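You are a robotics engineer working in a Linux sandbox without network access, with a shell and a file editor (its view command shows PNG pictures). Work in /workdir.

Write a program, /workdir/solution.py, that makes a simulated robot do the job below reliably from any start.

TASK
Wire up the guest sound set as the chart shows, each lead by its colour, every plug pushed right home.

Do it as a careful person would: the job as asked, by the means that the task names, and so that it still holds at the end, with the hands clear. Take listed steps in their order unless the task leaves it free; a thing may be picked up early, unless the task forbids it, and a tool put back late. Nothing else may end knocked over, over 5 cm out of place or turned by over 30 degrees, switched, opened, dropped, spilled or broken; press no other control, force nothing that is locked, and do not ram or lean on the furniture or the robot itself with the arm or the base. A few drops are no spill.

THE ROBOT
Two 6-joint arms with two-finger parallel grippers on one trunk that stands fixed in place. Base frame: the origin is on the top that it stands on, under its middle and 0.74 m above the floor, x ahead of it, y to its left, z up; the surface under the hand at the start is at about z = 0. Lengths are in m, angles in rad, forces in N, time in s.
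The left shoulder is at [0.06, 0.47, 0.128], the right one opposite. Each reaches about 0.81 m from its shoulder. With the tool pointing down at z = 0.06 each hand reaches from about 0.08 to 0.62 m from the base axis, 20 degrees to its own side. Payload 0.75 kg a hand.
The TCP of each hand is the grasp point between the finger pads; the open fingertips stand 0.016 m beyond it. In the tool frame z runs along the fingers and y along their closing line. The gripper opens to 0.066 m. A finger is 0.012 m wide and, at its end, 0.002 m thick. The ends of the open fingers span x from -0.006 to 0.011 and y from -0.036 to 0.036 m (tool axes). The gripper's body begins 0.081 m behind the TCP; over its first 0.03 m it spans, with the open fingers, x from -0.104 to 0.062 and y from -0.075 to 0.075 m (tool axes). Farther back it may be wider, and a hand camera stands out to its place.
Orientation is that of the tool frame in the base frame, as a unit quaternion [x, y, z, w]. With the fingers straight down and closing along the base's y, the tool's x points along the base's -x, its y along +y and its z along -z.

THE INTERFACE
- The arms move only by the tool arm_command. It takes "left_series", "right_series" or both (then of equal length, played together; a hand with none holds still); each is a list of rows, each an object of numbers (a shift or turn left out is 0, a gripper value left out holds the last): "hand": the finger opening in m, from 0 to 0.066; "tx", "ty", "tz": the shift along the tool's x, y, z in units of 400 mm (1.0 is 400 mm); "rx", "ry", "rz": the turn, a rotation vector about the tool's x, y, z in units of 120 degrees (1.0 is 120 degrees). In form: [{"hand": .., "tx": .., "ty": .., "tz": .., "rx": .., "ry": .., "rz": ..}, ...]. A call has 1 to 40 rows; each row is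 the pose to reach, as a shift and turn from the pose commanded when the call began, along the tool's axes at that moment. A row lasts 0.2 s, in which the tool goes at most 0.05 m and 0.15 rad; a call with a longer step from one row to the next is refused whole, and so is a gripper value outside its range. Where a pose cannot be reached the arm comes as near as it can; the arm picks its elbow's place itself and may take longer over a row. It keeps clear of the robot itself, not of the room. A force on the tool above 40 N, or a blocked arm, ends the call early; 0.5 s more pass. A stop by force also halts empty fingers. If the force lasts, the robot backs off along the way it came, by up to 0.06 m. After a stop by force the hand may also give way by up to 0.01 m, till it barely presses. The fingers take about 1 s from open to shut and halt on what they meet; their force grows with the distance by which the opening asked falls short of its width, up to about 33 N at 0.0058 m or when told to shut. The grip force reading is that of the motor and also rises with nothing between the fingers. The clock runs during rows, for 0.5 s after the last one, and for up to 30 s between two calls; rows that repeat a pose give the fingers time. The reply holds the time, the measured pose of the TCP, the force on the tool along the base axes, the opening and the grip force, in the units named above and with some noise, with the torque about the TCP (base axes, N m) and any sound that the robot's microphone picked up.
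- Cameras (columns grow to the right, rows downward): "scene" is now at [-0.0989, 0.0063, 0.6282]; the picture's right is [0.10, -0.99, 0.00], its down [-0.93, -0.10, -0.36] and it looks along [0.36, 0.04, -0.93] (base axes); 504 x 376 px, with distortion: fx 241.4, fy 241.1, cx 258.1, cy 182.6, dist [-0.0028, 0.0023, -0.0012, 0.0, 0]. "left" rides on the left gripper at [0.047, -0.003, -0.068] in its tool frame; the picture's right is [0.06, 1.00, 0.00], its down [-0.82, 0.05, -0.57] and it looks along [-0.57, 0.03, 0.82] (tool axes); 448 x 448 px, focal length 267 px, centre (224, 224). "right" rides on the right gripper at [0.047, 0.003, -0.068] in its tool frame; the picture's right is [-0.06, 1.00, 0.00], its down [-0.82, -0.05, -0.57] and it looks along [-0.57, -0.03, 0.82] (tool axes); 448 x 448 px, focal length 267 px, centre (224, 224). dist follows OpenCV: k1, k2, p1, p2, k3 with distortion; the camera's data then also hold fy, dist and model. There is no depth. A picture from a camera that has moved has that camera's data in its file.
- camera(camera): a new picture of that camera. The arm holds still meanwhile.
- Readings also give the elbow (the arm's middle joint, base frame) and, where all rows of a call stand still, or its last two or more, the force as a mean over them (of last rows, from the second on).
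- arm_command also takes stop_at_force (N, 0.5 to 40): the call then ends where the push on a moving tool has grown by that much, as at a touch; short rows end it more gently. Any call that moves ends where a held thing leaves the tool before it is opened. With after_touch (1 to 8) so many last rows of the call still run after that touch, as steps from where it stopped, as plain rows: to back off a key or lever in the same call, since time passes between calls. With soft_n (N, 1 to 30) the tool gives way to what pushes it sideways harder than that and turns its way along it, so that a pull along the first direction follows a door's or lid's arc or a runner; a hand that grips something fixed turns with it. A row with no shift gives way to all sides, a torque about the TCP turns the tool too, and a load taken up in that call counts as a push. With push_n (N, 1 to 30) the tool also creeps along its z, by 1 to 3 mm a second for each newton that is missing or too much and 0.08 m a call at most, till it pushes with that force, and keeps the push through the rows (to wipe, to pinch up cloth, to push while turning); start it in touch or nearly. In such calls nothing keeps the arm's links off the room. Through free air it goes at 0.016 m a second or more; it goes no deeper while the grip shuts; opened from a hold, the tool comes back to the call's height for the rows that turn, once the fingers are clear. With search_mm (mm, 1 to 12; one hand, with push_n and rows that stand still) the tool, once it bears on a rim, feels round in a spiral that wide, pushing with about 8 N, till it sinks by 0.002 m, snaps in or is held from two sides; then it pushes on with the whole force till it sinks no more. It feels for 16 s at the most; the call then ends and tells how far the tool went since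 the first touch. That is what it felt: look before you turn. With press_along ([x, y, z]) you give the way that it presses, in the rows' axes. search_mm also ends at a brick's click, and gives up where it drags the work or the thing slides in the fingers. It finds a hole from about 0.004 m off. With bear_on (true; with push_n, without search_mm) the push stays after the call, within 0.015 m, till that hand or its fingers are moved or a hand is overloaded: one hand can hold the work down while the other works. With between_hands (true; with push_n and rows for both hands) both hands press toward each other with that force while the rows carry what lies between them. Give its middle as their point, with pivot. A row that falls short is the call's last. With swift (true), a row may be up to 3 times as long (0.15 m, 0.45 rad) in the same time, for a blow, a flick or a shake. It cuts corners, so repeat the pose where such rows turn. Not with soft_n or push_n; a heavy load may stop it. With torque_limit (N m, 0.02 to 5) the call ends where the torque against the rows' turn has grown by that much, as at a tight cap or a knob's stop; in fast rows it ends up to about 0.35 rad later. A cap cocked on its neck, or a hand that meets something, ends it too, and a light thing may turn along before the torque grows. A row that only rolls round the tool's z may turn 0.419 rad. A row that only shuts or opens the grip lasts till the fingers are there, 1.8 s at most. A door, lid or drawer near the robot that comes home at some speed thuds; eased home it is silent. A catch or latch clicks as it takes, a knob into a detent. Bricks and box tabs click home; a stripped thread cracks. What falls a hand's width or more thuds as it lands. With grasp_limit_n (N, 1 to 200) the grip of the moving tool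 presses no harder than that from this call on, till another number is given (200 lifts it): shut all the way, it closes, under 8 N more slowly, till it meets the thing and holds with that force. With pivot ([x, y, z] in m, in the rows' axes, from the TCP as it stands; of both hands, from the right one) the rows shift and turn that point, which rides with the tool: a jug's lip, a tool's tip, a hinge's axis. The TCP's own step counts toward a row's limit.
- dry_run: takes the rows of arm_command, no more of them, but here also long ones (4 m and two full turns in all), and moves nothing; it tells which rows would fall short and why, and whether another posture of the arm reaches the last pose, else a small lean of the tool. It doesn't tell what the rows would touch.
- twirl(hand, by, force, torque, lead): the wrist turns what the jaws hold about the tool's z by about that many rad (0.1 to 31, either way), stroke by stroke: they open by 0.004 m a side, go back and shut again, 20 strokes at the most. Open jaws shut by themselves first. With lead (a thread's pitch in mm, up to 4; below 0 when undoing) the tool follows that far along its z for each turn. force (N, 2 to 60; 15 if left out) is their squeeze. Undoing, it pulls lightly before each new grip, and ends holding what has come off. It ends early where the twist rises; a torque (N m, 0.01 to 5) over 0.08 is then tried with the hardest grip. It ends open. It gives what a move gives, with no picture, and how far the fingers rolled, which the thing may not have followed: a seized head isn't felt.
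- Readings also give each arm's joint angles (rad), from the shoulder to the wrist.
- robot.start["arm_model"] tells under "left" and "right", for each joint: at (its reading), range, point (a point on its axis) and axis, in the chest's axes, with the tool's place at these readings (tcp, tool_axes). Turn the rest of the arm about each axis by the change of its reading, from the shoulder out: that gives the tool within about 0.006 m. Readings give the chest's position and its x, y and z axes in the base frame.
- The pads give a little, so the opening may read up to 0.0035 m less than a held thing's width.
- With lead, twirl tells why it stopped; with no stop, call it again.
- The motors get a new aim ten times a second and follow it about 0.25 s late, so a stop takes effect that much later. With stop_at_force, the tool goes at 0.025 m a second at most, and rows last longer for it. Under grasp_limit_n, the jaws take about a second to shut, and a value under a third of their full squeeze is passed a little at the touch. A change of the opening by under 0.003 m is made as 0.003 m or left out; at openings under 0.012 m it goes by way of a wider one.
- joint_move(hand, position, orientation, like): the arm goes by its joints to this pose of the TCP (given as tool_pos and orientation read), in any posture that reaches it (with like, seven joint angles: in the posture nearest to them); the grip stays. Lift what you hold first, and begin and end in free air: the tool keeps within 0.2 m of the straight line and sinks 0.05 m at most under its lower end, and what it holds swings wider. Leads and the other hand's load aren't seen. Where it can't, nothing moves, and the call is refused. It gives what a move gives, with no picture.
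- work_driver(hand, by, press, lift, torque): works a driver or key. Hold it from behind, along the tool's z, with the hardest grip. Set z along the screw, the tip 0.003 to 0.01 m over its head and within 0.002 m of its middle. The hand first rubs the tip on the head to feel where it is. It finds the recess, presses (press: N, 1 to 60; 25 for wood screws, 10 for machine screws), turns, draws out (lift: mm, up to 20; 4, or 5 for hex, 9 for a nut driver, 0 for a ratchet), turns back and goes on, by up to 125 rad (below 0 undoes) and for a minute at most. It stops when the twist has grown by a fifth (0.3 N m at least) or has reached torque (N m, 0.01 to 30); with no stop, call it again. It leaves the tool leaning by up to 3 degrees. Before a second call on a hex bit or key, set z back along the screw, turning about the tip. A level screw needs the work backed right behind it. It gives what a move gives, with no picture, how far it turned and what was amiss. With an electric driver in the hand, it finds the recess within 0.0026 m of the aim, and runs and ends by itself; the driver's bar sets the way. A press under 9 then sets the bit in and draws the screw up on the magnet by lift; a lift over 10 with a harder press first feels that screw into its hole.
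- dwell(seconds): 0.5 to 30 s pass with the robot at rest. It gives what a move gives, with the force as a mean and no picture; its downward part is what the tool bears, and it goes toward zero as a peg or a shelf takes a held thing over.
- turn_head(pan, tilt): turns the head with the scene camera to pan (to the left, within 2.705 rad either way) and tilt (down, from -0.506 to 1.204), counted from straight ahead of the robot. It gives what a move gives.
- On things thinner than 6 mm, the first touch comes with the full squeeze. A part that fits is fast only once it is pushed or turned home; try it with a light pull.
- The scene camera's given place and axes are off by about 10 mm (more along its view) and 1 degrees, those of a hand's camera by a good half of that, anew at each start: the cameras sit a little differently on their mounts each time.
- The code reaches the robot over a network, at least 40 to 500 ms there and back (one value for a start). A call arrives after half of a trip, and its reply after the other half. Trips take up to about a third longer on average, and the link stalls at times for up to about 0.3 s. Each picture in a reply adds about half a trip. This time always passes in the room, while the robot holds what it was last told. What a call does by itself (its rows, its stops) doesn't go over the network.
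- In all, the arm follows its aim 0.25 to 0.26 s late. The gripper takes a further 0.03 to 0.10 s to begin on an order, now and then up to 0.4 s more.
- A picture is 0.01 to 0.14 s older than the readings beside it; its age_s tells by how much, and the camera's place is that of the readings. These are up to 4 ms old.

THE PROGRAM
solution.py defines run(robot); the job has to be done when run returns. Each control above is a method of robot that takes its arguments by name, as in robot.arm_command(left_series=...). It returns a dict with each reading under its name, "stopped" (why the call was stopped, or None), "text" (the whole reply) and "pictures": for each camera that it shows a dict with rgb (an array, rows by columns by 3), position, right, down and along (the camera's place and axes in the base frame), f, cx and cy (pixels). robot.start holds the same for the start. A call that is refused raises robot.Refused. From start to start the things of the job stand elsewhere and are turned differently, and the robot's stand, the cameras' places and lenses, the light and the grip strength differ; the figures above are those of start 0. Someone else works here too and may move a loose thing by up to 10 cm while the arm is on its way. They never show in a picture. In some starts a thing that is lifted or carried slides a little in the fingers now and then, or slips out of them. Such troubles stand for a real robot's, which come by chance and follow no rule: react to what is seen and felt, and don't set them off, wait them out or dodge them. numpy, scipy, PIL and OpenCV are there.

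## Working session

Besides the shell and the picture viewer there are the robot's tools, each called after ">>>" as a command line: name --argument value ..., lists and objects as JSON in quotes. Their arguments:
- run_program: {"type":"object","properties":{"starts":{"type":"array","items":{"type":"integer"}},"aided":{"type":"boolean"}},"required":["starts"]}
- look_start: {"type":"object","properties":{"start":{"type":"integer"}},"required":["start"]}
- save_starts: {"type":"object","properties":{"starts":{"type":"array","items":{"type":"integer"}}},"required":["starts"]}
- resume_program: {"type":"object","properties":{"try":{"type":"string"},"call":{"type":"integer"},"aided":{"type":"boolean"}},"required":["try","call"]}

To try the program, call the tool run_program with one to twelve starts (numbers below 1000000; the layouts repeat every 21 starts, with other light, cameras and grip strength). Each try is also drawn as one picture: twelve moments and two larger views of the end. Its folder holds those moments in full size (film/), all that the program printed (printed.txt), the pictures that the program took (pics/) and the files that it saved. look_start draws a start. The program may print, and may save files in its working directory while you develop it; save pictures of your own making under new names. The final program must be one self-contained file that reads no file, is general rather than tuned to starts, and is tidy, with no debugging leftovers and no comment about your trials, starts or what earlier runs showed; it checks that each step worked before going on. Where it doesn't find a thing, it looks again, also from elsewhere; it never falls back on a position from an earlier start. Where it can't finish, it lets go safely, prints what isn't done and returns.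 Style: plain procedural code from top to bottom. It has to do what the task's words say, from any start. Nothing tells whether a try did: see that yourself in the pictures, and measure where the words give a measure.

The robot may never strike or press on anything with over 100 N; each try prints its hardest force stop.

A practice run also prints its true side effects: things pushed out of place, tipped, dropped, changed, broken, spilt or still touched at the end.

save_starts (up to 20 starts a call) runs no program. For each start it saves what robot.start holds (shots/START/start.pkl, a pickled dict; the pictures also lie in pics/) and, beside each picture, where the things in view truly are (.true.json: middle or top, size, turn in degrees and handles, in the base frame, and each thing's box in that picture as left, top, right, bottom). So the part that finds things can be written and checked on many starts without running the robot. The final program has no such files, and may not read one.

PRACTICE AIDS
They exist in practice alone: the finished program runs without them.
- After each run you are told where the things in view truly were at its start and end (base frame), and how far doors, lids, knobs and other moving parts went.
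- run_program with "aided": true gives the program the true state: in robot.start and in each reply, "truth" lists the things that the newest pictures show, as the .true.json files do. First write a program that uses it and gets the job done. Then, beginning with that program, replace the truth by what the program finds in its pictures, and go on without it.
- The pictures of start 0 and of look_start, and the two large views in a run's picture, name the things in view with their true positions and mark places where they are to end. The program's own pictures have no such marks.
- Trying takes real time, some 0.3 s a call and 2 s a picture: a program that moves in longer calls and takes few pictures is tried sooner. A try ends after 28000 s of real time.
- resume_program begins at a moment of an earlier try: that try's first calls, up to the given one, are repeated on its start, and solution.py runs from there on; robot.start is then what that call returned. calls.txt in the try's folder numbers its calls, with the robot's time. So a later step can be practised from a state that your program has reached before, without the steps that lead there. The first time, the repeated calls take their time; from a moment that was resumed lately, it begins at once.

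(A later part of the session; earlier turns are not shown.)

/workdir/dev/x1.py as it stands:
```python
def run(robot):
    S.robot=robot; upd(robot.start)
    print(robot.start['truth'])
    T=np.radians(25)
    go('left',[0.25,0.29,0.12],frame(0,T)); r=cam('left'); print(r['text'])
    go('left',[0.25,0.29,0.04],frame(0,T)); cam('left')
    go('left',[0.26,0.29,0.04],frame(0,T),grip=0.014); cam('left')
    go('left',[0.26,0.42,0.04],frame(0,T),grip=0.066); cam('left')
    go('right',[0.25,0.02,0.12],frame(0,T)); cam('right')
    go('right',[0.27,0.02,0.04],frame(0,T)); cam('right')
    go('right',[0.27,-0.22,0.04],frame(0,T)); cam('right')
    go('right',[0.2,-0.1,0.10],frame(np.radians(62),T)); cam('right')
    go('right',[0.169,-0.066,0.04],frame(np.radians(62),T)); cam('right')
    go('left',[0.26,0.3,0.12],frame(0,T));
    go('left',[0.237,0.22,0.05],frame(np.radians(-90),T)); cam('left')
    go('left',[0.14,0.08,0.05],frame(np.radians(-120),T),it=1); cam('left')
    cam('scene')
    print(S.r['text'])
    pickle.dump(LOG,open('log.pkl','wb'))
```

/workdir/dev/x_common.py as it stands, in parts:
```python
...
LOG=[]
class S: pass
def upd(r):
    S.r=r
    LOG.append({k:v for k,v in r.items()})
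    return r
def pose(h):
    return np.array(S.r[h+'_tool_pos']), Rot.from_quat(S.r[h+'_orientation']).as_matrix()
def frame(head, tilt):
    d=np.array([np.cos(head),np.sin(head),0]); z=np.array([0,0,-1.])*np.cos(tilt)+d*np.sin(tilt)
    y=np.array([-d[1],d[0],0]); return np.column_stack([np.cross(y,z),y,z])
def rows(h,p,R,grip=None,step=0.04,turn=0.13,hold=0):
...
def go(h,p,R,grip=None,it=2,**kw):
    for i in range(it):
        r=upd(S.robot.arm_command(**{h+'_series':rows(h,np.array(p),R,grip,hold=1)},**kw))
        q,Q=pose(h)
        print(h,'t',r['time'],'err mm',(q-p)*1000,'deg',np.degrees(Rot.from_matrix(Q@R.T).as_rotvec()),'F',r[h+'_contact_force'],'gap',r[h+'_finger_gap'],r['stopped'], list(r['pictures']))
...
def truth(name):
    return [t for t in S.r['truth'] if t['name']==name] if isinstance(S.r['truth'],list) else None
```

>>> run_program --starts '[0]' --aided true

```text
start 0: the program crashed; ended at 4 s after 3 calls; force stops 0; side effects: none; picture: runs/003_start0/film.png
truly, at the start (base frame, m): yellow lead middle [0.189, 0.186, 0.003]; yellow plug middle [0.116, 0.069, 0.006], turned 144.0 degrees; yellow plug middle [0.149, 0.044, 0.006], turned 144.0 degrees; red lead middle [0.261, 0.361, 0.003]; red plug middle [0.237, 0.211, 0.007], turned 179.0 degrees; red plug middle [0.279, 0.21, 0.007], turned 179.0 degrees; blue lead middle [0.237, -0.149, 0.003]; blue plug middle [0.227, 0.002, 0.007], turned -4.0 degrees; blue plug middle [0.269, -0.001, 0.007], turned -4.0 degrees; purple lead middle [0.085, -0.179, 0.003]; purple plug middle [0.132, -0.046, 0.006], turned -28.0 degrees; purple plug middle [0.169, -0.066, 0.006], turned -28.0 degrees; mic preamp middle [0.358, 0.292, 0.037], turned -83.0 degrees;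 jingle player middle [0.366, 0.423, 0.032], turned -87.0 degrees; headphone amp middle [0.367, -0.092, 0.037], turned -85.0 degrees; audio interface middle [0.359, 0.101, 0.039], turned -92.0 degrees
truly, at the end (base frame, m): yellow lead middle [0.189, 0.186, 0.003]; yellow plug middle [0.116, 0.069, 0.006], turned 144.0 degrees; yellow plug middle [0.149, 0.044, 0.006], turned 144.0 degrees; red lead middle [0.261, 0.361, 0.003]; red plug middle [0.237, 0.211, 0.007], turned 179.0 degrees; red plug middle [0.279, 0.21, 0.007], turned 179.0 degrees; blue lead middle [0.237, -0.149, 0.003]; blue plug middle [0.227, 0.002, 0.007], turned -4.0 degrees; blue plug middle [0.269, -0.001, 0.007], turned -4.0 degrees; purple lead middle [0.085, -0.179, 0.003]; purple plug middle [0.132, -0.046, 0.006], turned -28.0 degrees; purple plug middle [0.169, -0.066, 0.006], turned -28.0 degrees; mic preamp middle [0.358, 0.292, 0.037], turned -83.0 degrees; jingle player middle [0.366, 0.423, 0.032], turned -87.0 degrees; headphone amp middle [0.367, -0.092, 0.037], turned -85.0 degrees; audio interface middle [0.359, 0.101, 0.039], turned -92.0 degrees
: [[0.211, -0.248, 0.002], [0.248, -0.247, 0.002], [0.267, -0.034, 0.007], [0.225, -0.031, 0.007]], 'top_z': 0.007}, {'name': 'blue plug', 'centre': [0.227, 0.002, 0.007], 'size': [0.014, 0.014, 0.07], 'yaw': -4.0, 'tilt': 90, 'foot_top_z': [0.0, 0.014]}, {'name': 'blue plug', 'centre': [0.269, -0.001, 0.007], 'size': [0.014, 0.014, 0.07], 'yaw': -4.0, 'tilt': 90, 'foot_top_z': [0.0, 0.014]}, {'name': 'purple lead', 'centre': [0.085, -0.179, 0.003], 'corners': [[0.021, -0.252, 0.002], [0.051, -0.276, 0.002], [0.159, -0.086, 0.006], [0.122, -0.066, 0.006]], 'top_z': 0.006}, {'name': 'purple plug', 'centre': [0.132, -0.046, 0.006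], 'size': [0.018, 0.011, 0.049], 'yaw': -28.0, 'tilt': 90, 'foot_top_z': [0.0, 0.011]}, {'name': 'purple plug', 'centre': [0.169, -0.066, 0.006], 'size': [0.018, 0.011, 0.049], 'yaw': -28.0, 'tilt': 90, 'foot_top_z': [0.0, 0.011]}, {'name': 'mic preamp', 'centre': [0.358, 0.292, 0.037], 'size': [0.09, 0.1, 0.074], 'yaw': -83.0, 'tilt': 0, 'foot_top_z': [0.0, 0.074]}, {'name': 'jingle player', 'centre': [0.366, 0.423, 0.032], 'size': [0.11, 0.1, 0.063], 'yaw': -87.0, 'tilt': 0, 'foot_top_z': [0.0, 0.063]}, {'name': 'headphone amp', 'centre': [0.367, -0.092, 0.037], 'size': [0.09, 0.1, 0.074], 'yaw': -85.0, 'tilt': 0, 'foot_top_z': [0.0, 0.074]}, {'name': 'audio interface', 'centre': [0.359, 0.101, 0.039], 'size': [0.24, 0.1, 0.078], 'yaw': -92.0, 'tilt': 0, 'foot_top_z': [0.0, 0.078]}]
left t 2.0 err mm [3.7 1.2 1.8] deg [ 0.     -0.2937  0.    ] F [2.7, -2.5, 1.2] gap 0.066 None []
left t 3.1 err mm [-1.2 -0.1 -0.5] deg [ 0.0871 -0.1819  0.1367] F [1.5, -0.9, 0.1] gap 0.066 None []
taken
Traceback (most recent call last):
  File "solution.py", line 40, in run
    go('left',[0.25,0.29,0.04],frame(0,T)); cam('left')
    ~~^^^^^^^^^^^^^^^^^^^^^^^^^^^^^^^^^^^^
  File "solution.py", line 28, in go
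    r=upd(S.robot.arm_command(**{h+'_series':rows(h,np.array(p),R,grip,hold=1)},**kw))
                                             ~~~~^^^^^^^^^^^^^^^^^^^^^^^^^^^^^
  File "solution.py", line 16, in rows
    p0,R0=pose(h)
          ~~~~^^^
  File "solution.py", line 11, in pose
    return np.array(S.r[h+'_tool_pos']), Rot.from_quat(S.r[h+'_orientation']).as_matrix()
                    ~~~^^^^^^^^^^^^^^^
KeyError: 'left_tool_pos'
```

```bash
cd /workdir; python3 - <<'EOF'
s=open('dev/x_common.py').read()
s=s.replace("    S.r=r\n","    S.r={**getattr(S,'r',{}),**r}\n")
open('dev/x_common.py','w').write(s)
s=open('dev/x1.py').read()
s=s.replace("    print(robot.start['truth'])\n","")
open('dev/x1.py','w').write(s)
EOF
cat dev/x_common.py dev/x1.py > solution.py; ls runs/003_start0 runs/003_start0/*; cat runs/003_start0/calls.txt
```

```text
runs/003_start0/calls.txt
runs/003_start0/film.png
runs/003_start0/printed.txt
runs/003_start0/solution.py

runs/003_start0:
calls.txt
film
film.png
pics
printed.txt
solution.py

runs/003_start0/film:
00_0s.png
01_0s.png
02_0s.png
03_0s.png
04_0s.png
05_0s.png
06_4s.png
07_4s.png
08_4s.png
09_4s.png
10_4s.png
11_4s.png

runs/003_start0/pics:
000_left.json
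000_left.png
000_right.json
000_right.png
000_scene.json
000_scene.png
003_left.json
003_left.png
1 2.0 s arm_command
2 3.1 s arm_command
3 3.3 s camera
```

>>> run_program --starts '[0]' --aided true

```text
start 0: the program ran to its end; ended at 40 s after 35 calls; force stops 0; side effects: none; picture: runs/004_start0/film.png
truly, at the start (base frame, m): yellow lead middle [0.189, 0.186, 0.003]; yellow plug middle [0.116, 0.069, 0.006], turned 144.0 degrees; yellow plug middle [0.149, 0.044, 0.006], turned 144.0 degrees; red lead middle [0.261, 0.361, 0.003]; red plug middle [0.237, 0.211, 0.007], turned 179.0 degrees; red plug middle [0.279, 0.21, 0.007], turned 179.0 degrees; blue lead middle [0.237, -0.149, 0.003]; blue plug middle [0.227, 0.002, 0.007], turned -4.0 degrees; blue plug middle [0.269, -0.001, 0.007], turned -4.0 degrees; purple lead middle [0.085, -0.179, 0.003]; purple plug middle [0.132, -0.046, 0.006], turned -28.0 degrees; purple plug middle [0.169, -0.066, 0.006], turned -28.0 degrees; mic preamp middle [0.358, 0.292, 0.037], turned -83.0 degrees; jingle player middle [0.366, 0.423, 0.032], turned -87.0 degrees; headphone amp middle [0.367, -0.092, 0.037], turned -85.0 degrees; audio interface middle [0.359, 0.101, 0.039], turned -92.0 degrees
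truly, at the end (base frame, m): yellow lead middle [0.189, 0.186, 0.003]; yellow plug middle [0.116, 0.069, 0.006], turned 144.0 degrees; yellow plug middle [0.149, 0.044, 0.006], turned 144.0 degrees; red lead middle [0.261, 0.361, 0.003]; red plug middle [0.237, 0.211, 0.007], turned 179.0 degrees; red plug middle [0.279, 0.21, 0.007], turned 179.0 degrees; blue lead middle [0.23, -0.168, 0.003]; blue plug middle [0.227, 0.002, 0.007], turned -4.0 degrees; blue plug middle [0.271, -0.046, 0.007], turned 7.0 degrees; purple lead middle [0.085, -0.179, 0.003]; purple plug middle [0.132, -0.046, 0.006], turned -28.0 degrees; purple plug middle [0.169, -0.066, 0.006], turned -28.0 degrees; headphone amp middle [0.367, -0.092, 0.037], turned -85.0 degrees; audio interface middle [0.359, 0.101, 0.039], turned -92.0 degrees; field recorder middle [0.366, -0.235, 0.031], turned -98.0 degrees; mic preamp middle [0.358, 0.292, 0.037], turned -83.0 degrees
left t 1.9 err mm [3.3 1.3 1.6] deg [ 0.1367 -0.07   -0.0871] F [2.7, -3.3, 1.5] gap 0.066 None []
left t 3.0 err mm [-0.1 -0.5  0. ] deg [ 0.0248 -0.1819 -0.1119] F [2.7, -2.4, 0.6] gap 0.066 None []
taken
left t 4.9 err mm [-1.8 -1.7  0.8] deg [-0.2734 -0.6542  0.1742] F [1.0, 0.2, 2.2] gap 0.066 None []
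left t 6.0 err mm [-1.6  0.6 -1.4] deg [0.2237 0.1785 0.0496] F [-1.5, 0.3, 0.4] gap 0.066 None []
left t 8.0 err mm [-0.7  3.2 -2.1] deg [0.3108 0.2903 0.1863] F [-3.1, 1.3, -0.2] gap 0.0143 None []
left t 9.1 err mm [ 0.6  1.6 -0.5] deg [ 0.3854  0.0419 -0.1494] F [-0.6, 3.6, -0.1] gap 0.0143 None []
left t 11.2 err mm [-0.6 -6.6 -0.2] deg [-1.1187 -0.1819 -0.248 ] F [1.3, -1.9, 0.0] gap 0.0656 None []
left t 12.3 err mm [ 0.4  0.1 -0.4] deg [-0.2111 -0.07    0.4228] F [0.3, -1.9, 1.0] gap 0.0656 None []
right t 14.4 err mm [-0.6  2.   4.9] deg [ 0.0375 -0.07    0.3605] F [1.2, 4.5, 2.3] gap 0.066 None []
right t 15.5 err mm [-1.1  0.   0. ] deg [-0.1119  0.0419 -0.0248] F [0.8, 3.2, 1.7] gap 0.066 None []
right t 17.4 err mm [-0.8  2.3  4.4] deg [ 0.7832 -0.07    0.1736] F [0.6, -0.1, 1.2] gap 0.066 None []
right t 18.5 err mm [-0.6 -0.4 -0.3] deg [ 0.     -0.2937  0.    ] F [-0.9, 0.3, 2.1] gap 0.066 None []
right t 21.0 err mm [ 0.5 -1.8 -5.9] deg [-0.2116  0.2903 -0.6337] F [0.8, 4.5, -1.6] gap 0.066 None []
right t 22.1 err mm [ 0.3 -2.2 -0.3] deg [-0.1366  0.1785  0.087 ] F [1.8, 2.9, -3.9] gap 0.066 None []
right t 25.2 err mm [-0.7 -5.8  2.5] deg [-0.3496 -0.4708 -0.5432] F [-2.5, -4.8, -1.2] gap 0.066 None []
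right t 26.3 err mm [-2.2  0.7 -0.1] deg [-0.3051  0.2521  0.3878] F [-2.3, -4.1, -0.2] gap 0.066 None []
right t 28.1 err mm [7.2 2.8 1. ] deg [ 0.3537 -0.2655  0.0533] F [0.5, -3.2, 1.1] gap 0.066 None []
right t 29.2 err mm [0.5 3.5 0.3] deg [ 0.3642  0.0306 -0.1493] F [0.8, 1.9, 0.1] gap 0.066 None []
left t 31.3 err mm [ 2.5  2.3 -2.3] deg [ 0.8822  0.2903 -0.2738] F [-1.4, 3.8, -2.2] gap 0.0656 None []
left t 32.4 err mm [ 0.4 -0.9 -0.2] deg [0.     0.1785 0.    ] F [1.9, -0.4, -1.0] gap 0.0656 None []
left t 36.0 err mm [-3.5  1.1  3.1] deg [-0.1631  0.0881 -0.3516] F [-4.1, 2.7, -0.2] gap 0.0656 None []
left t 37.1 err mm [-0.5  0.   0.1] deg [ 0.0918 -0.0966 -0.0616] F [-4.0, 2.1, 0.9] gap 0.0656 None []
left t 39.4 err mm [ 5.5 -0.4 -1. ] deg [ 0.4979 -0.4732  0.8787] F [-1.4, 3.6, 0.5] gap 0.0656 None []
taken
```

```bash
cd /workdir; ls runs/004_start0 runs/004_start0/pics | tr '\n' ' '; cat > dev/mont.py <<'EOF'
import sys,cv2,numpy as np,os
def mont(files,out,cols=4,scale=1.0,flip=True):
    ims=[]
    for f in files:
        im=cv2.imread(f)
        if flip and 'scene' not in f and 'film' not in f: im=im[::-1,::-1].copy()
        im=cv2.resize(im,None,fx=scale,fy=scale,interpolation=cv2.INTER_CUBIC if scale>1 else cv2.INTER_AREA)
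        cv2.putText(im,os.path.basename(f)[:-4],(4,16),0,0.5,(255,255,0),1)
        ims.append(im)
    H=max(i.shape[0] for i in ims);W=max(i.shape[1] for i in ims)
    ims=[cv2.copyMakeBorder(i,0,H-i.shape[0],0,W-i.shape[1],0) for i in ims]
    while len(ims)%cols: ims.append(np.zeros_like(ims[0]))
    cv2.imwrite(out,np.vstack([np.hstack(ims[k:k+cols]) for k in range(0,len(ims),cols)]))
if __name__=='__main__':
    mont(sys.argv[3:],'/workdir/view/m.png',int(sys.argv[1]),float(sys.argv[2]))
EOF
python3 dev/mont.py 4 1 $(ls runs/004_start0/pics/*.png | grep -v 000_ | grep -v scene)
```

```text
runs/004_start0: calls.txt film film.png log.pkl pics printed.txt solution.py  runs/004_start0/pics: 000_left.json 000_left.png 000_right.json 000_right.png 000_scene.json 000_scene.png 003_left.json 003_left.png 007_left.json 007_left.png 010_left.json 010_left.png 014_left.json 014_left.png 017_right.json 017_right.png 021_right.json 021_right.png 024_right.json 024_right.png 028_right.json 028_right.png 031_right.json 031_right.png 038_left.json 038_left.png 040_left.json 040_left.png 041_scene.json 041_scene.png 
```

View /workdir/view/m.png

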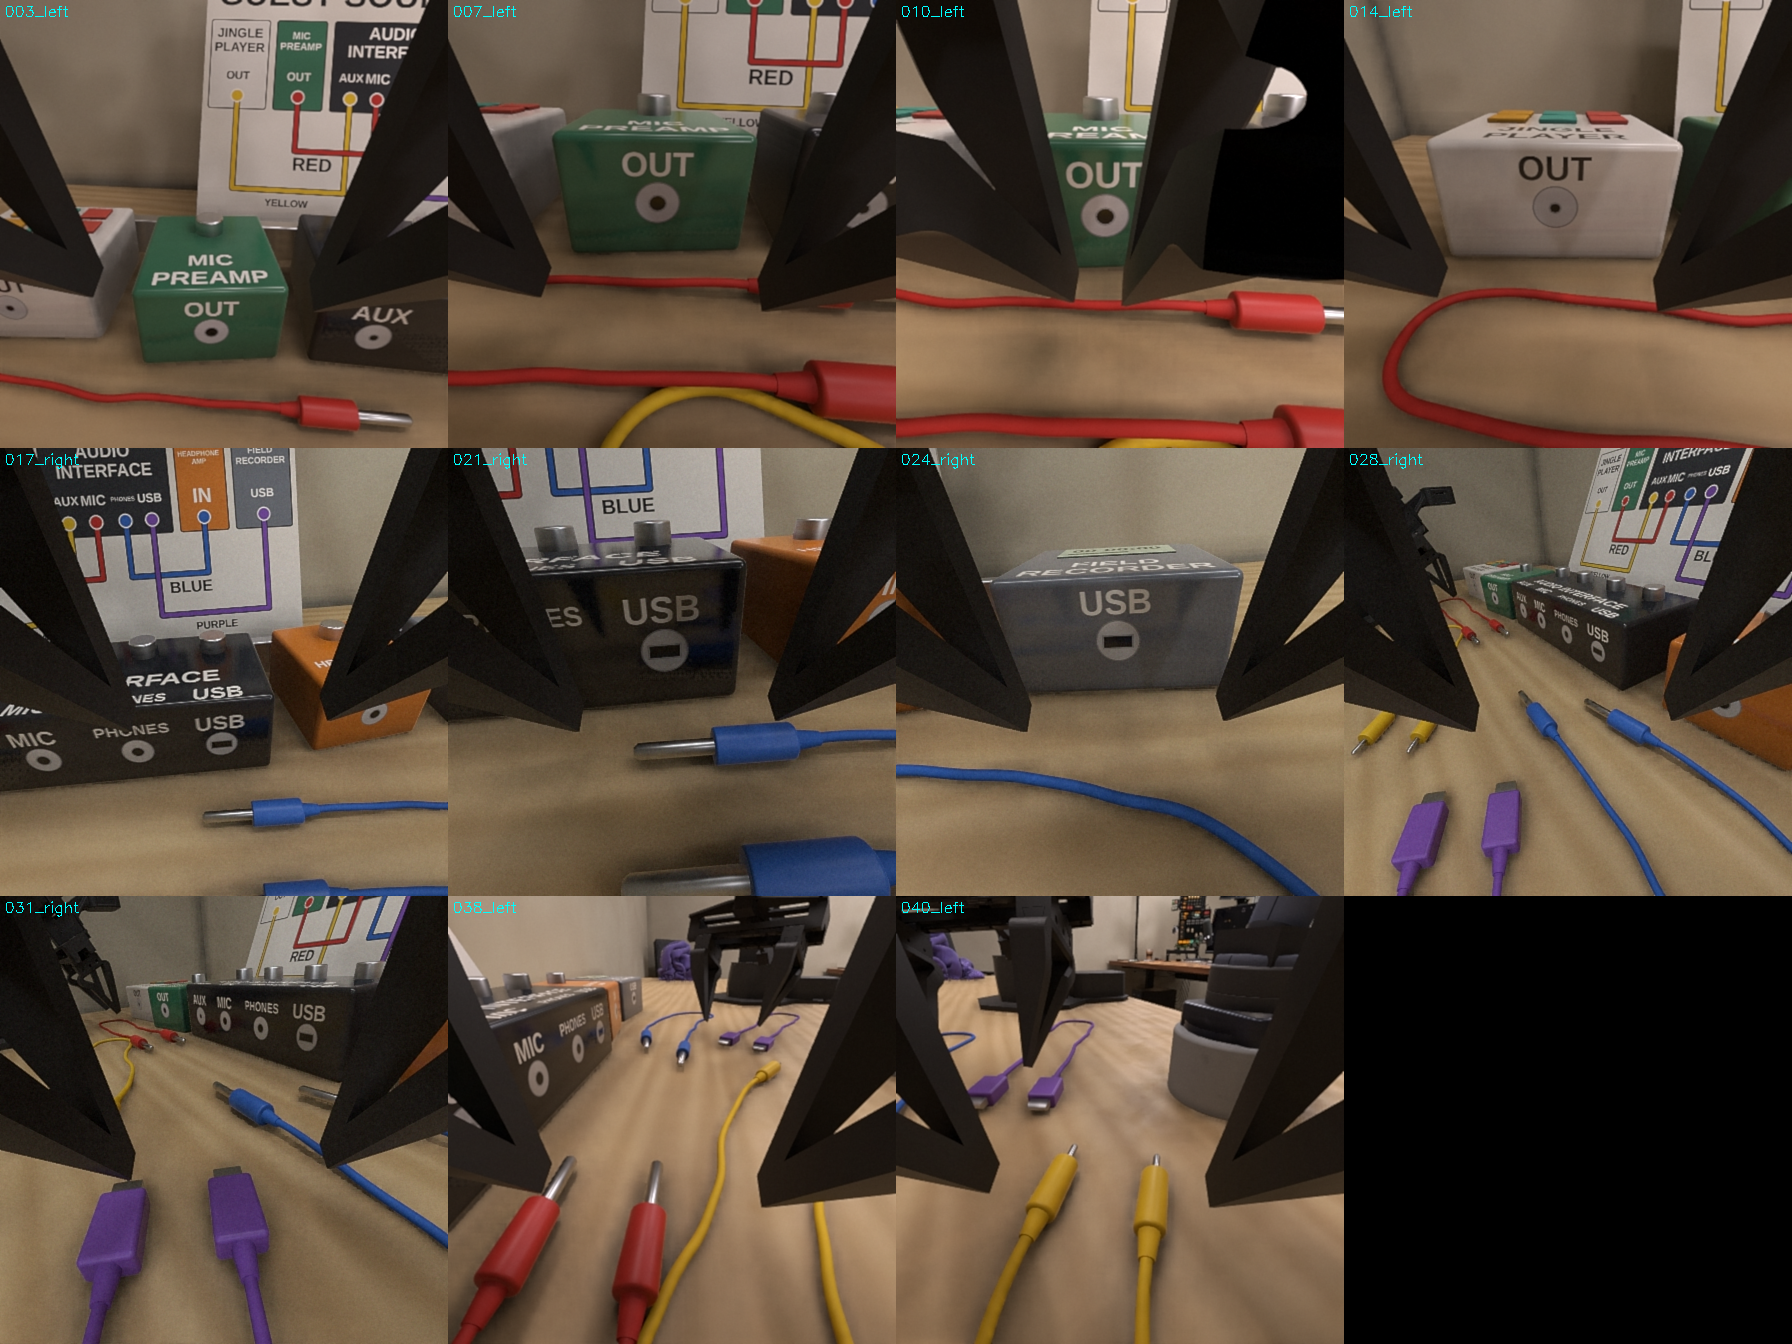

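```bash
cd /workdir; python3 dev/mont.py 2 2 runs/004_start0/pics/{007_left,014_left,021_right,024_right}.png; python3 -c "
import pickle
L=pickle.load(open('runs/004_start0/log.pkl','rb'))
print(L[1]['text']); print(L[3].keys()); print(L[3]['pictures']['left'].keys())
print(L[1].keys())
print([t['name'] for t in L[1]['truth']]); print([t['name'] for t in L[3]['truth']]); print([t['name'] for t in L[4]['truth']])
"; tail -8 runs/004_start0/calls.txt
```

```text
time: 1.9
left_tool_pos: [0.2533, 0.2913, 0.1216]
left_orientation: [0.001, 0.976, 0.001, 0.217]
left_contact_force: [2.7, -3.3, 1.5]
left_moment: [0.04, 0.06, -0.04]
left_finger_gap: 0.066
left_gripper_force: 0.2
left_joint angles: [1.026, -0.405, 0.0, 2.405, -0.461, 0.958, 1.257]
left_elbow: [0.0271, 0.524, 0.427]
right_tool_pos: [0.2875, -0.0107, 0.2306]
right_orientation: [-0.004, 1.0, -0.01, -0.005]
right_contact_force: [4.4, 8.9, 4.4]
right_moment: [-0.07, 0.07, -0.01]
right_finger_gap: 0.066
right_gripper_force: 0.1
right_joint angles: [1.11, 0.698, 0.0, 0.496, 0.002, 1.972, 1.101]
right_elbow: [0.1659, -0.256, 0.3201]
left joints allow a turn about the tool's z of: [4.189, -1.745]
chest position: [-0.0002, -0.0001, 0.128]
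chest axes: [[1.0, 0.0, 0.0], [0.0, 1.0, 0.0], [0.0, 0.0, 1.0]]
head pan, tilt: [0.105, 1.199]
dict_keys(['stopped', 'text', 'taken', 'truth', 'pictures'])
dict_keys(['position', 'right', 'down', 'along', 'f', 'cx', 'cy', 'age_s', 'rgb'])
dict_keys(['stopped', 'text', 'time', 'left_tool_pos', 'left_orientation', 'left_contact_force', 'left_moment', 'left_finger_gap', 'left_gripper_force', 'left_joint angles', 'left_elbow', 'right_tool_pos', 'right_orientation', 'right_contact_force', 'right_moment', 'right_finger_gap', 'right_gripper_force', 'right_joint angles', 'right_elbow', "left joints allow a turn about the tool's z of", 'chest position', 'chest axes', 'head pan, tilt', 'truth', 'pictures'])
['yellow lead', 'yellow plug', 'yellow plug', 'red lead', 'red plug', 'red plug', 'blue lead', 'blue plug', 'blue plug', 'purple lead', 'purple plug', 'purple plug', 'mic preamp', 'jingle player', 'headphone amp', 'audio interface']
['yellow lead', 'yellow plug', 'yellow plug', 'red lead', 'red plug', 'red plug', 'blue lead', 'blue plug', 'blue plug', 'purple lead', 'purple plug', 'purple plug', 'mic preamp', 'jingle player', 'audio interface', 'headphone amp']
['yellow lead', 'yellow plug', 'yellow plug', 'red lead', 'red plug', 'red plug', 'blue lead', 'blue plug', 'blue plug', 'purple lead', 'purple plug', 'purple plug', 'mic preamp', 'jingle player', 'audio interface', 'headphone amp']
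28 31.3 s arm_command
29 32.4 s arm_command
30 36.0 s arm_command
31 37.1 s arm_command
32 37.3 s camera
33 39.4 s arm_command
34 39.6 s camera
35 39.9 s camera
```

View /workdir/view/m.png

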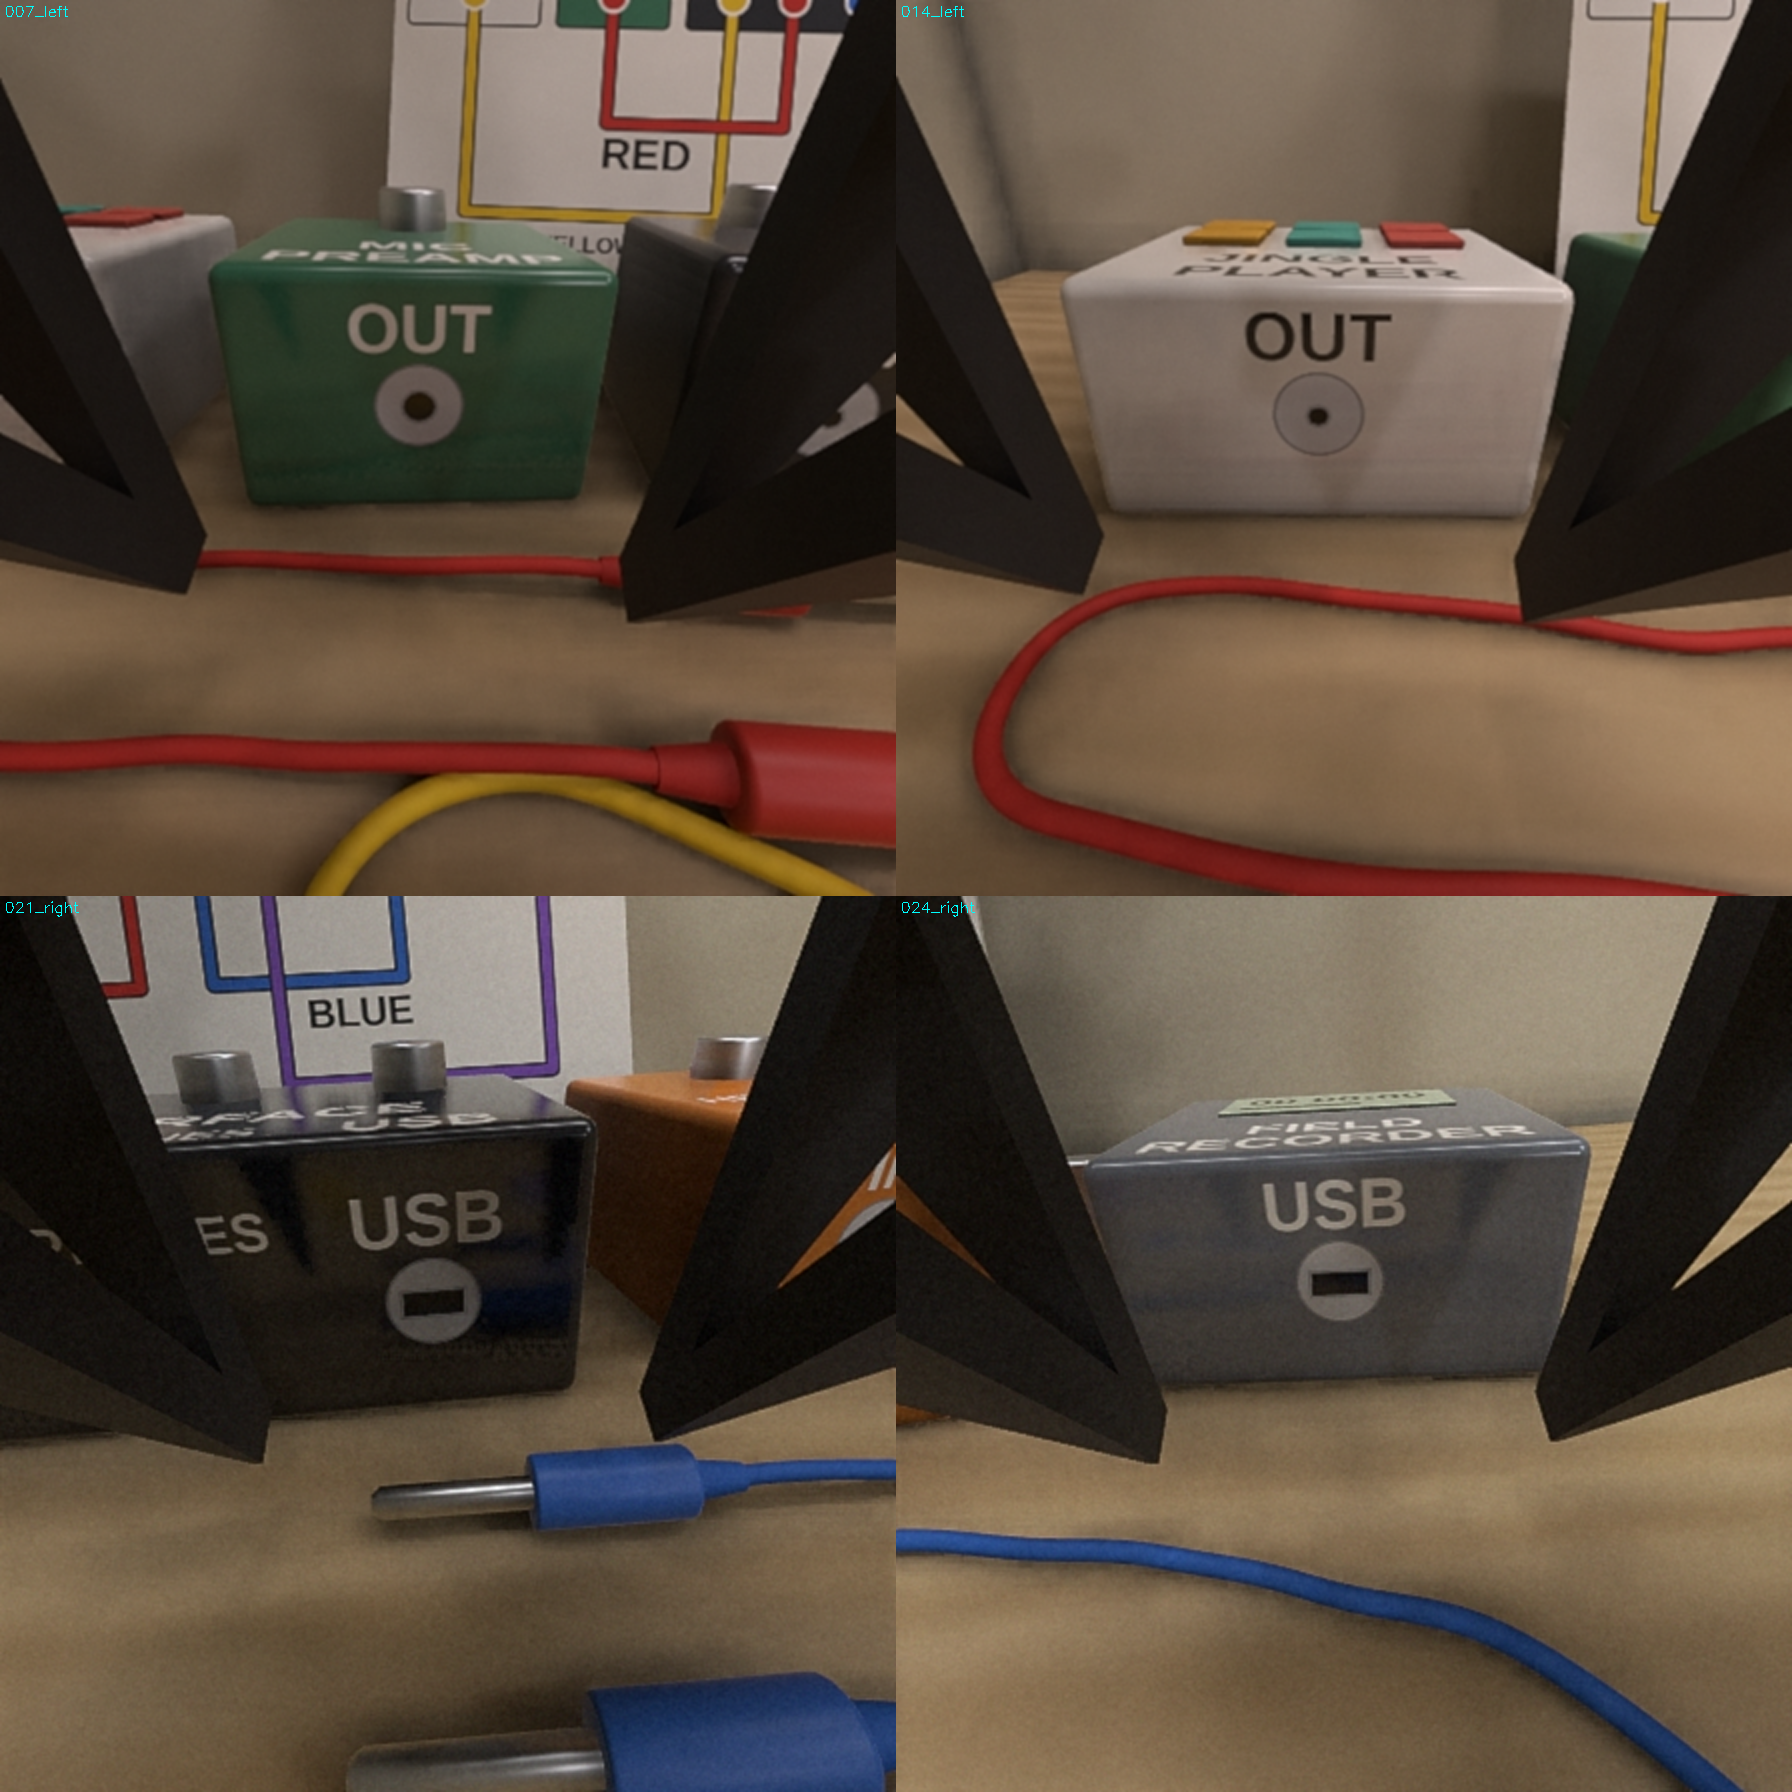

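```bash
cd /workdir; cat > dev/pnp0.py <<'EOF'
import numpy as np, cv2, json
from scipy.spatial.transform import Rotation as Rot
from scipy.optimize import least_squares
np.set_printoptions(precision=4, suppress=True)
def up(p,ox=0,oy=0): # upright 2x -> raw
    p=(np.array(p,float)-[ox,oy]+0.5)/2-0.5
    return 447-p
cases=[('007_left',(0.358,0.292,7),0.09,0.06,[(210,272),(617,275),(249,503),(580,498),(270,220),(537,220)],(0,0),[(419,405),(375,405),(463,405)]),
('014_left',(0.366,0.423,3),0.11,0.06,[(1060,285),(1575,293),(1110,514),(1529,516),(1168,228),(1478,230)],(896,0),[(1319,414),(1274,414),(1364,414)]),
('024_right',(0.366,-0.235,-8),0.11,0.06,[(1085,1161),(1592,1146),(1130,1387),(1556,1371),(1195,1099),(1495,1088)],(896,896),[(1340,1281),(1297,1282),(1383,1280)])]
for n,(x,y,yaw),w,h,pts,o,ring in cases:
    c=json.load(open(f'runs/004_start0/pics/{n}.json'))
    R0=np.column_stack([c['right'],c['down'],c['along']]); p0=np.array(c['position'])
    B=Rot.from_euler('z',yaw,degrees=True).as_matrix(); t=np.array([x,y,0])
    P=np.array([(-.05,w/2,h),(-.05,-w/2,h),(-.05,w/2,0),(-.05,-w/2,0),(.05,w/2,h),(.05,-w/2,h)])@B.T+t
    uv=up(pts,*o)
    def cam(v): return Rot.from_rotvec(v[:3]).as_matrix()@R0, p0+v[3:]
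    def res(v):
        R,p=cam(v); q=(P-p)@R
        return (q[:,:2]/q[:,2:]*c['f']+223.5-uv).ravel()
    s=least_squares(res,np.zeros(6)); R,p=cam(s.x)
    print(n,'rot',np.degrees(s.x[:3]),'shift',s.x[3:]*1000,'rms',np.sqrt(np.mean(s.fun**2)))
    for r in up(ring,*o):
        d=B.T@R@np.r_[(r-223.5)/c['f'],1]; q=B.T@(p-t); k=(-.05-q[0])/d[0]; print((q+k*d)*1000)
EOF
python3 dev/pnp0.py
```

```text
007_left rot [-0.4692 -0.7072 -1.8289] shift [11.5209 -9.6037  3.9479] rms 3.177396700744254
[-50.       0.3589  28.7331]
[-50.      11.0846  28.9024]
[-50.     -10.5595  28.5608]
014_left rot [ 0.5187 -0.6735 -1.8885] shift [12.0601 -3.8933  4.437 ] rms 1.9928403865417799
[-50.       0.5898  30.4708]
[-50.      11.2908  30.3953]
[-50.     -10.1595  30.5466]
024_right rot [ 0.655   1.1149 -3.9215] shift [-0.4366  3.374   1.8121] rms 2.6936947211158047
[-50.      -0.2373  29.7917]
[-50.      10.1955  29.8047]
[-50.     -10.6191  29.7787]
```

```bash
cd /workdir; cat > dev/x2.py <<'EOF'
def near(name,p):
    return min(truth(name),key=lambda t:np.linalg.norm(np.array(t['centre'])-p))
def show(tag,*names):
    print(tag,'TCP',S.r['left_tool_pos'],'F',S.r['left_contact_force'],[(t['centre'],t.get('yaw'),t.get('tilt')) for n in names for t in truth(n)])
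def run(robot):
    S.robot=robot; upd(robot.start)
    T=np.radians(25); h='left'
    H=np.radians(-91)
    g=np.array([0.237-0.008,0.211+0.012,0.0])
    go(h,g+[0,0,0.08],frame(H,T),grip=0.032); cam(h)
    go(h,g+[0,0,0.03],frame(H,T)); cam(h)
    r=upd(robot.arm_command(left_series=rows(h,g+[0,0,0.005],frame(H,T),step=0.004,hold=2),stop_at_force=6)); print(r['stopped']); show('down','red plug'); cam(h)
    r=upd(robot.arm_command(left_series=[{'hand':0.0}])); print(r['left_finger_gap'],r['left_gripper_force']); show('shut','red plug'); cam(h)
    go(h,g+[0,0,0.07],frame(H,T),it=1); cam(h); show('up','red plug')
    a=np.radians(7); d=np.array([np.cos(a),np.sin(a),0]); s=np.array([0.358,0.292,0.03])-0.05*d
    go(h,s-0.09*d+[0,0,0.04],frame(a,T),it=1); cam(h); show('turned','red plug'); cam('scene')
    go(h,s-0.08*d+[0,0,0.005],frame(a,T),it=2); cam(h); show('front','red plug','mic preamp')
    for i in range(3):
        p,R=pose(h); t=near('red plug',p)
        go(h,p+(s-0.042*d-t['centre']),frame(a,T),it=1); cam(h); show('servo','red plug','mic preamp')
    pickle.dump(LOG,open('log.pkl','wb'))
EOF
cat dev/x_common.py dev/x2.py > solution.py
```

```text
(no output)
```

>>> run_program --starts '[0]' --aided true

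```text
start 0: the program ran to its end; ended at 25 s after 24 calls; force stops 0; side effects: guest red lead a is still touched; picture: runs/005_start0/film.png
truly, at the start (base frame, m): yellow lead middle [0.189, 0.186, 0.003]; yellow plug middle [0.116, 0.069, 0.006], turned 144.0 degrees; yellow plug middle [0.149, 0.044, 0.006], turned 144.0 degrees; red lead middle [0.261, 0.361, 0.003]; red plug middle [0.237, 0.211, 0.007], turned 179.0 degrees; red plug middle [0.279, 0.21, 0.007], turned 179.0 degrees; blue lead middle [0.237, -0.149, 0.003]; blue plug middle [0.227, 0.002, 0.007], turned -4.0 degrees; blue plug middle [0.269, -0.001, 0.007], turned -4.0 degrees; purple lead middle [0.085, -0.179, 0.003]; purple plug middle [0.132, -0.046, 0.006], turned -28.0 degrees; purple plug middle [0.169, -0.066, 0.006], turned -28.0 degrees; mic preamp middle [0.358, 0.292, 0.037], turned -83.0 degrees; jingle player middle [0.366, 0.423, 0.032], turned -87.0 degrees; headphone amp middle [0.367, -0.092, 0.037], turned -85.0 degrees; audio interface middle [0.359, 0.101, 0.039], turned -92.0 degrees
truly, at the end (base frame, m): yellow lead middle [0.185, 0.189, 0.003]; yellow plug middle [0.116, 0.069, 0.006], turned 143.0 degrees; yellow plug middle [0.153, 0.05, 0.006], turned 138.0 degrees; red lead middle [0.181, 0.339, 0.006]; red plug middle [0.267, 0.282, 0.029], turned -84.0 degrees; red plug middle [0.281, 0.21, 0.007], turned -155.0 degrees; blue lead middle [0.237, -0.149, 0.003]; blue plug middle [0.227, 0.002, 0.007], turned -4.0 degrees; blue plug middle [0.269, -0.001, 0.007], turned -4.0 degrees; purple lead middle [0.085, -0.179, 0.003]; purple plug middle [0.132, -0.046, 0.006], turned -28.0 degrees; purple plug middle [0.169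, -0.066, 0.006], turned -28.0 degrees; mic preamp middle [0.358, 0.292, 0.037], turned -83.0 degrees; jingle player middle [0.366, 0.423, 0.032], turned -87.0 degrees; audio interface middle [0.359, 0.101, 0.039], turned -92.0 degrees; headphone amp middle [0.367, -0.092, 0.037], turned -85.0 degrees
eft t 3.5 err mm [3.9 1.3 3.8] deg [-0.1701 -0.8069  0.3491] F [0.7, -0.4, 3.2] gap 0.032 None []
left t 4.6 err mm [-0.2 -0.4 -0.2] deg [ 0.0728 -0.1672 -0.1257] F [1.8, 0.6, 2.4] gap 0.032 None []
left t 6.3 err mm [-0.6 -1.9 -1.1] deg [ 0.0113 -0.1579  0.2882] F [0.7, -0.1, 3.1] gap 0.032 None []
left t 7.4 err mm [-3.4  0.4 -1.8] deg [ 0.4299  0.4805 -0.9329] F [0.2, -1.0, -0.7] gap 0.032 None []
stopped in row 5 (left hand): the force on the tool changed by as much as was asked; the commanded pose now lies on the row's line, as far along as the tool got
down TCP [0.2291, 0.2221, 0.0215] F [-1.6, -0.5, 1.0] [([0.231, 0.211, 0.007], 176.0, 90), ([0.279, 0.21, 0.007], 179.0, 90)]
0.0126 33.0
shut TCP [0.2277, 0.2217, 0.0213] F [-0.1, 0.5, -0.8] [([0.224, 0.211, 0.01], 177.0, 92), ([0.279, 0.21, 0.007], 179.0, 90)]
left t 13.0 err mm [-2.9  3.6 -6.1] deg [0.6672 0.4518 0.0683] F [0.7, -0.5, -3.4] gap 0.0126 None []
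up TCP [0.2261, 0.2266, 0.0639] F [0.7, -0.5, -3.4] [([0.224, 0.216, 0.053], 179.0, 90), ([0.279, 0.21, 0.007], 179.0, 90)]
left t 17.1 err mm [4.4565 0.1617 3.2   ] deg [-0.1738 -0.3546  0.2365] F [-0.4, 4.7, -0.5] gap 0.0126 None []
turned TCP [0.2235, 0.2751, 0.0732] F [-0.4, 4.7, -0.5] [([0.235, 0.268, 0.068], -84.0, 95), ([0.281, 0.21, 0.007], -158.0, 90)]
left t 18.9 err mm [-1.269 -5.357  5.7  ] deg [-1.0277 -0.6561 -0.0694] F [-0.5, -1.3, 1.2] gap 0.0126 None []
left t 20.0 err mm [ 1.131  0.343 -1.5  ] deg [0.0138 0.242  0.2867] F [-0.7, -0.6, 1.8] gap 0.0126 None []
front TCP [0.2301, 0.2765, 0.0335] F [-0.7, -0.6, 1.8] [([0.24, 0.269, 0.027], -84.0, 94), ([0.281, 0.21, 0.007], -158.0, 90), ([0.358, 0.292, 0.037], -83.0, 0)]
left t 21.5 err mm [-1.8858  2.012  -3.3   ] deg [0.255  0.3689 0.2262] F [0.5, -2.7, -1.4] gap 0.0126 None []
servo TCP [0.2549, 0.2903, 0.0332] F [0.5, -2.7, -1.4] [([0.266, 0.283, 0.027], -84.0, 94), ([0.281, 0.21, 0.007], -155.0, 90), ([0.358, 0.292, 0.037], -83.0, 0)]
left t 22.9 err mm [-0.1858  2.412  -2.4   ] deg [ 0.5909  0.1653 -0.174 ] F [0.7, -1.2, -2.7] gap 0.0126 None []
servo TCP [0.2554, 0.2905, 0.0338] F [0.7, -1.2, -2.7] [([0.266, 0.284, 0.028], -84.0, 94), ([0.281, 0.21, 0.007], -155.0, 90), ([0.358, 0.292, 0.037], -83.0, 0)]
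left t 24.4 err mm [ 0.7142  1.612  -0.2   ] deg [0.4365 0.0438 0.023 ] F [-0.8, 1.4, -2.8] gap 0.0126 None []
servo TCP [0.2568, 0.2889, 0.0356] F [-0.8, 1.4, -2.8] [([0.267, 0.282, 0.029], -84.0, 95), ([0.281, 0.21, 0.007], -155.0, 90), ([0.358, 0.292, 0.037], -83.0, 0)]
```

```bash
cd /workdir; python3 dev/mont.py 4 1 $(ls runs/005_start0/pics/*.png | grep -v 000_ | head -10) runs/005_start0/film/11*.png; cat runs/005_start0/calls.txt | tail -2; python3 -c "
import cv2,glob
print(cv2.imread(glob.glob('runs/005_start0/film/11*')[0]).shape, cv2.imread('runs/005_start0/film.png').shape)"; python3 dev/mont.py 4 1 $(ls runs/005_start0/pics/*.png | grep -v 000_ | head -8)
```

```text
23 24.4 s arm_command
24 24.6 s camera
(400, 640, 3) (1000, 1280, 3)
```

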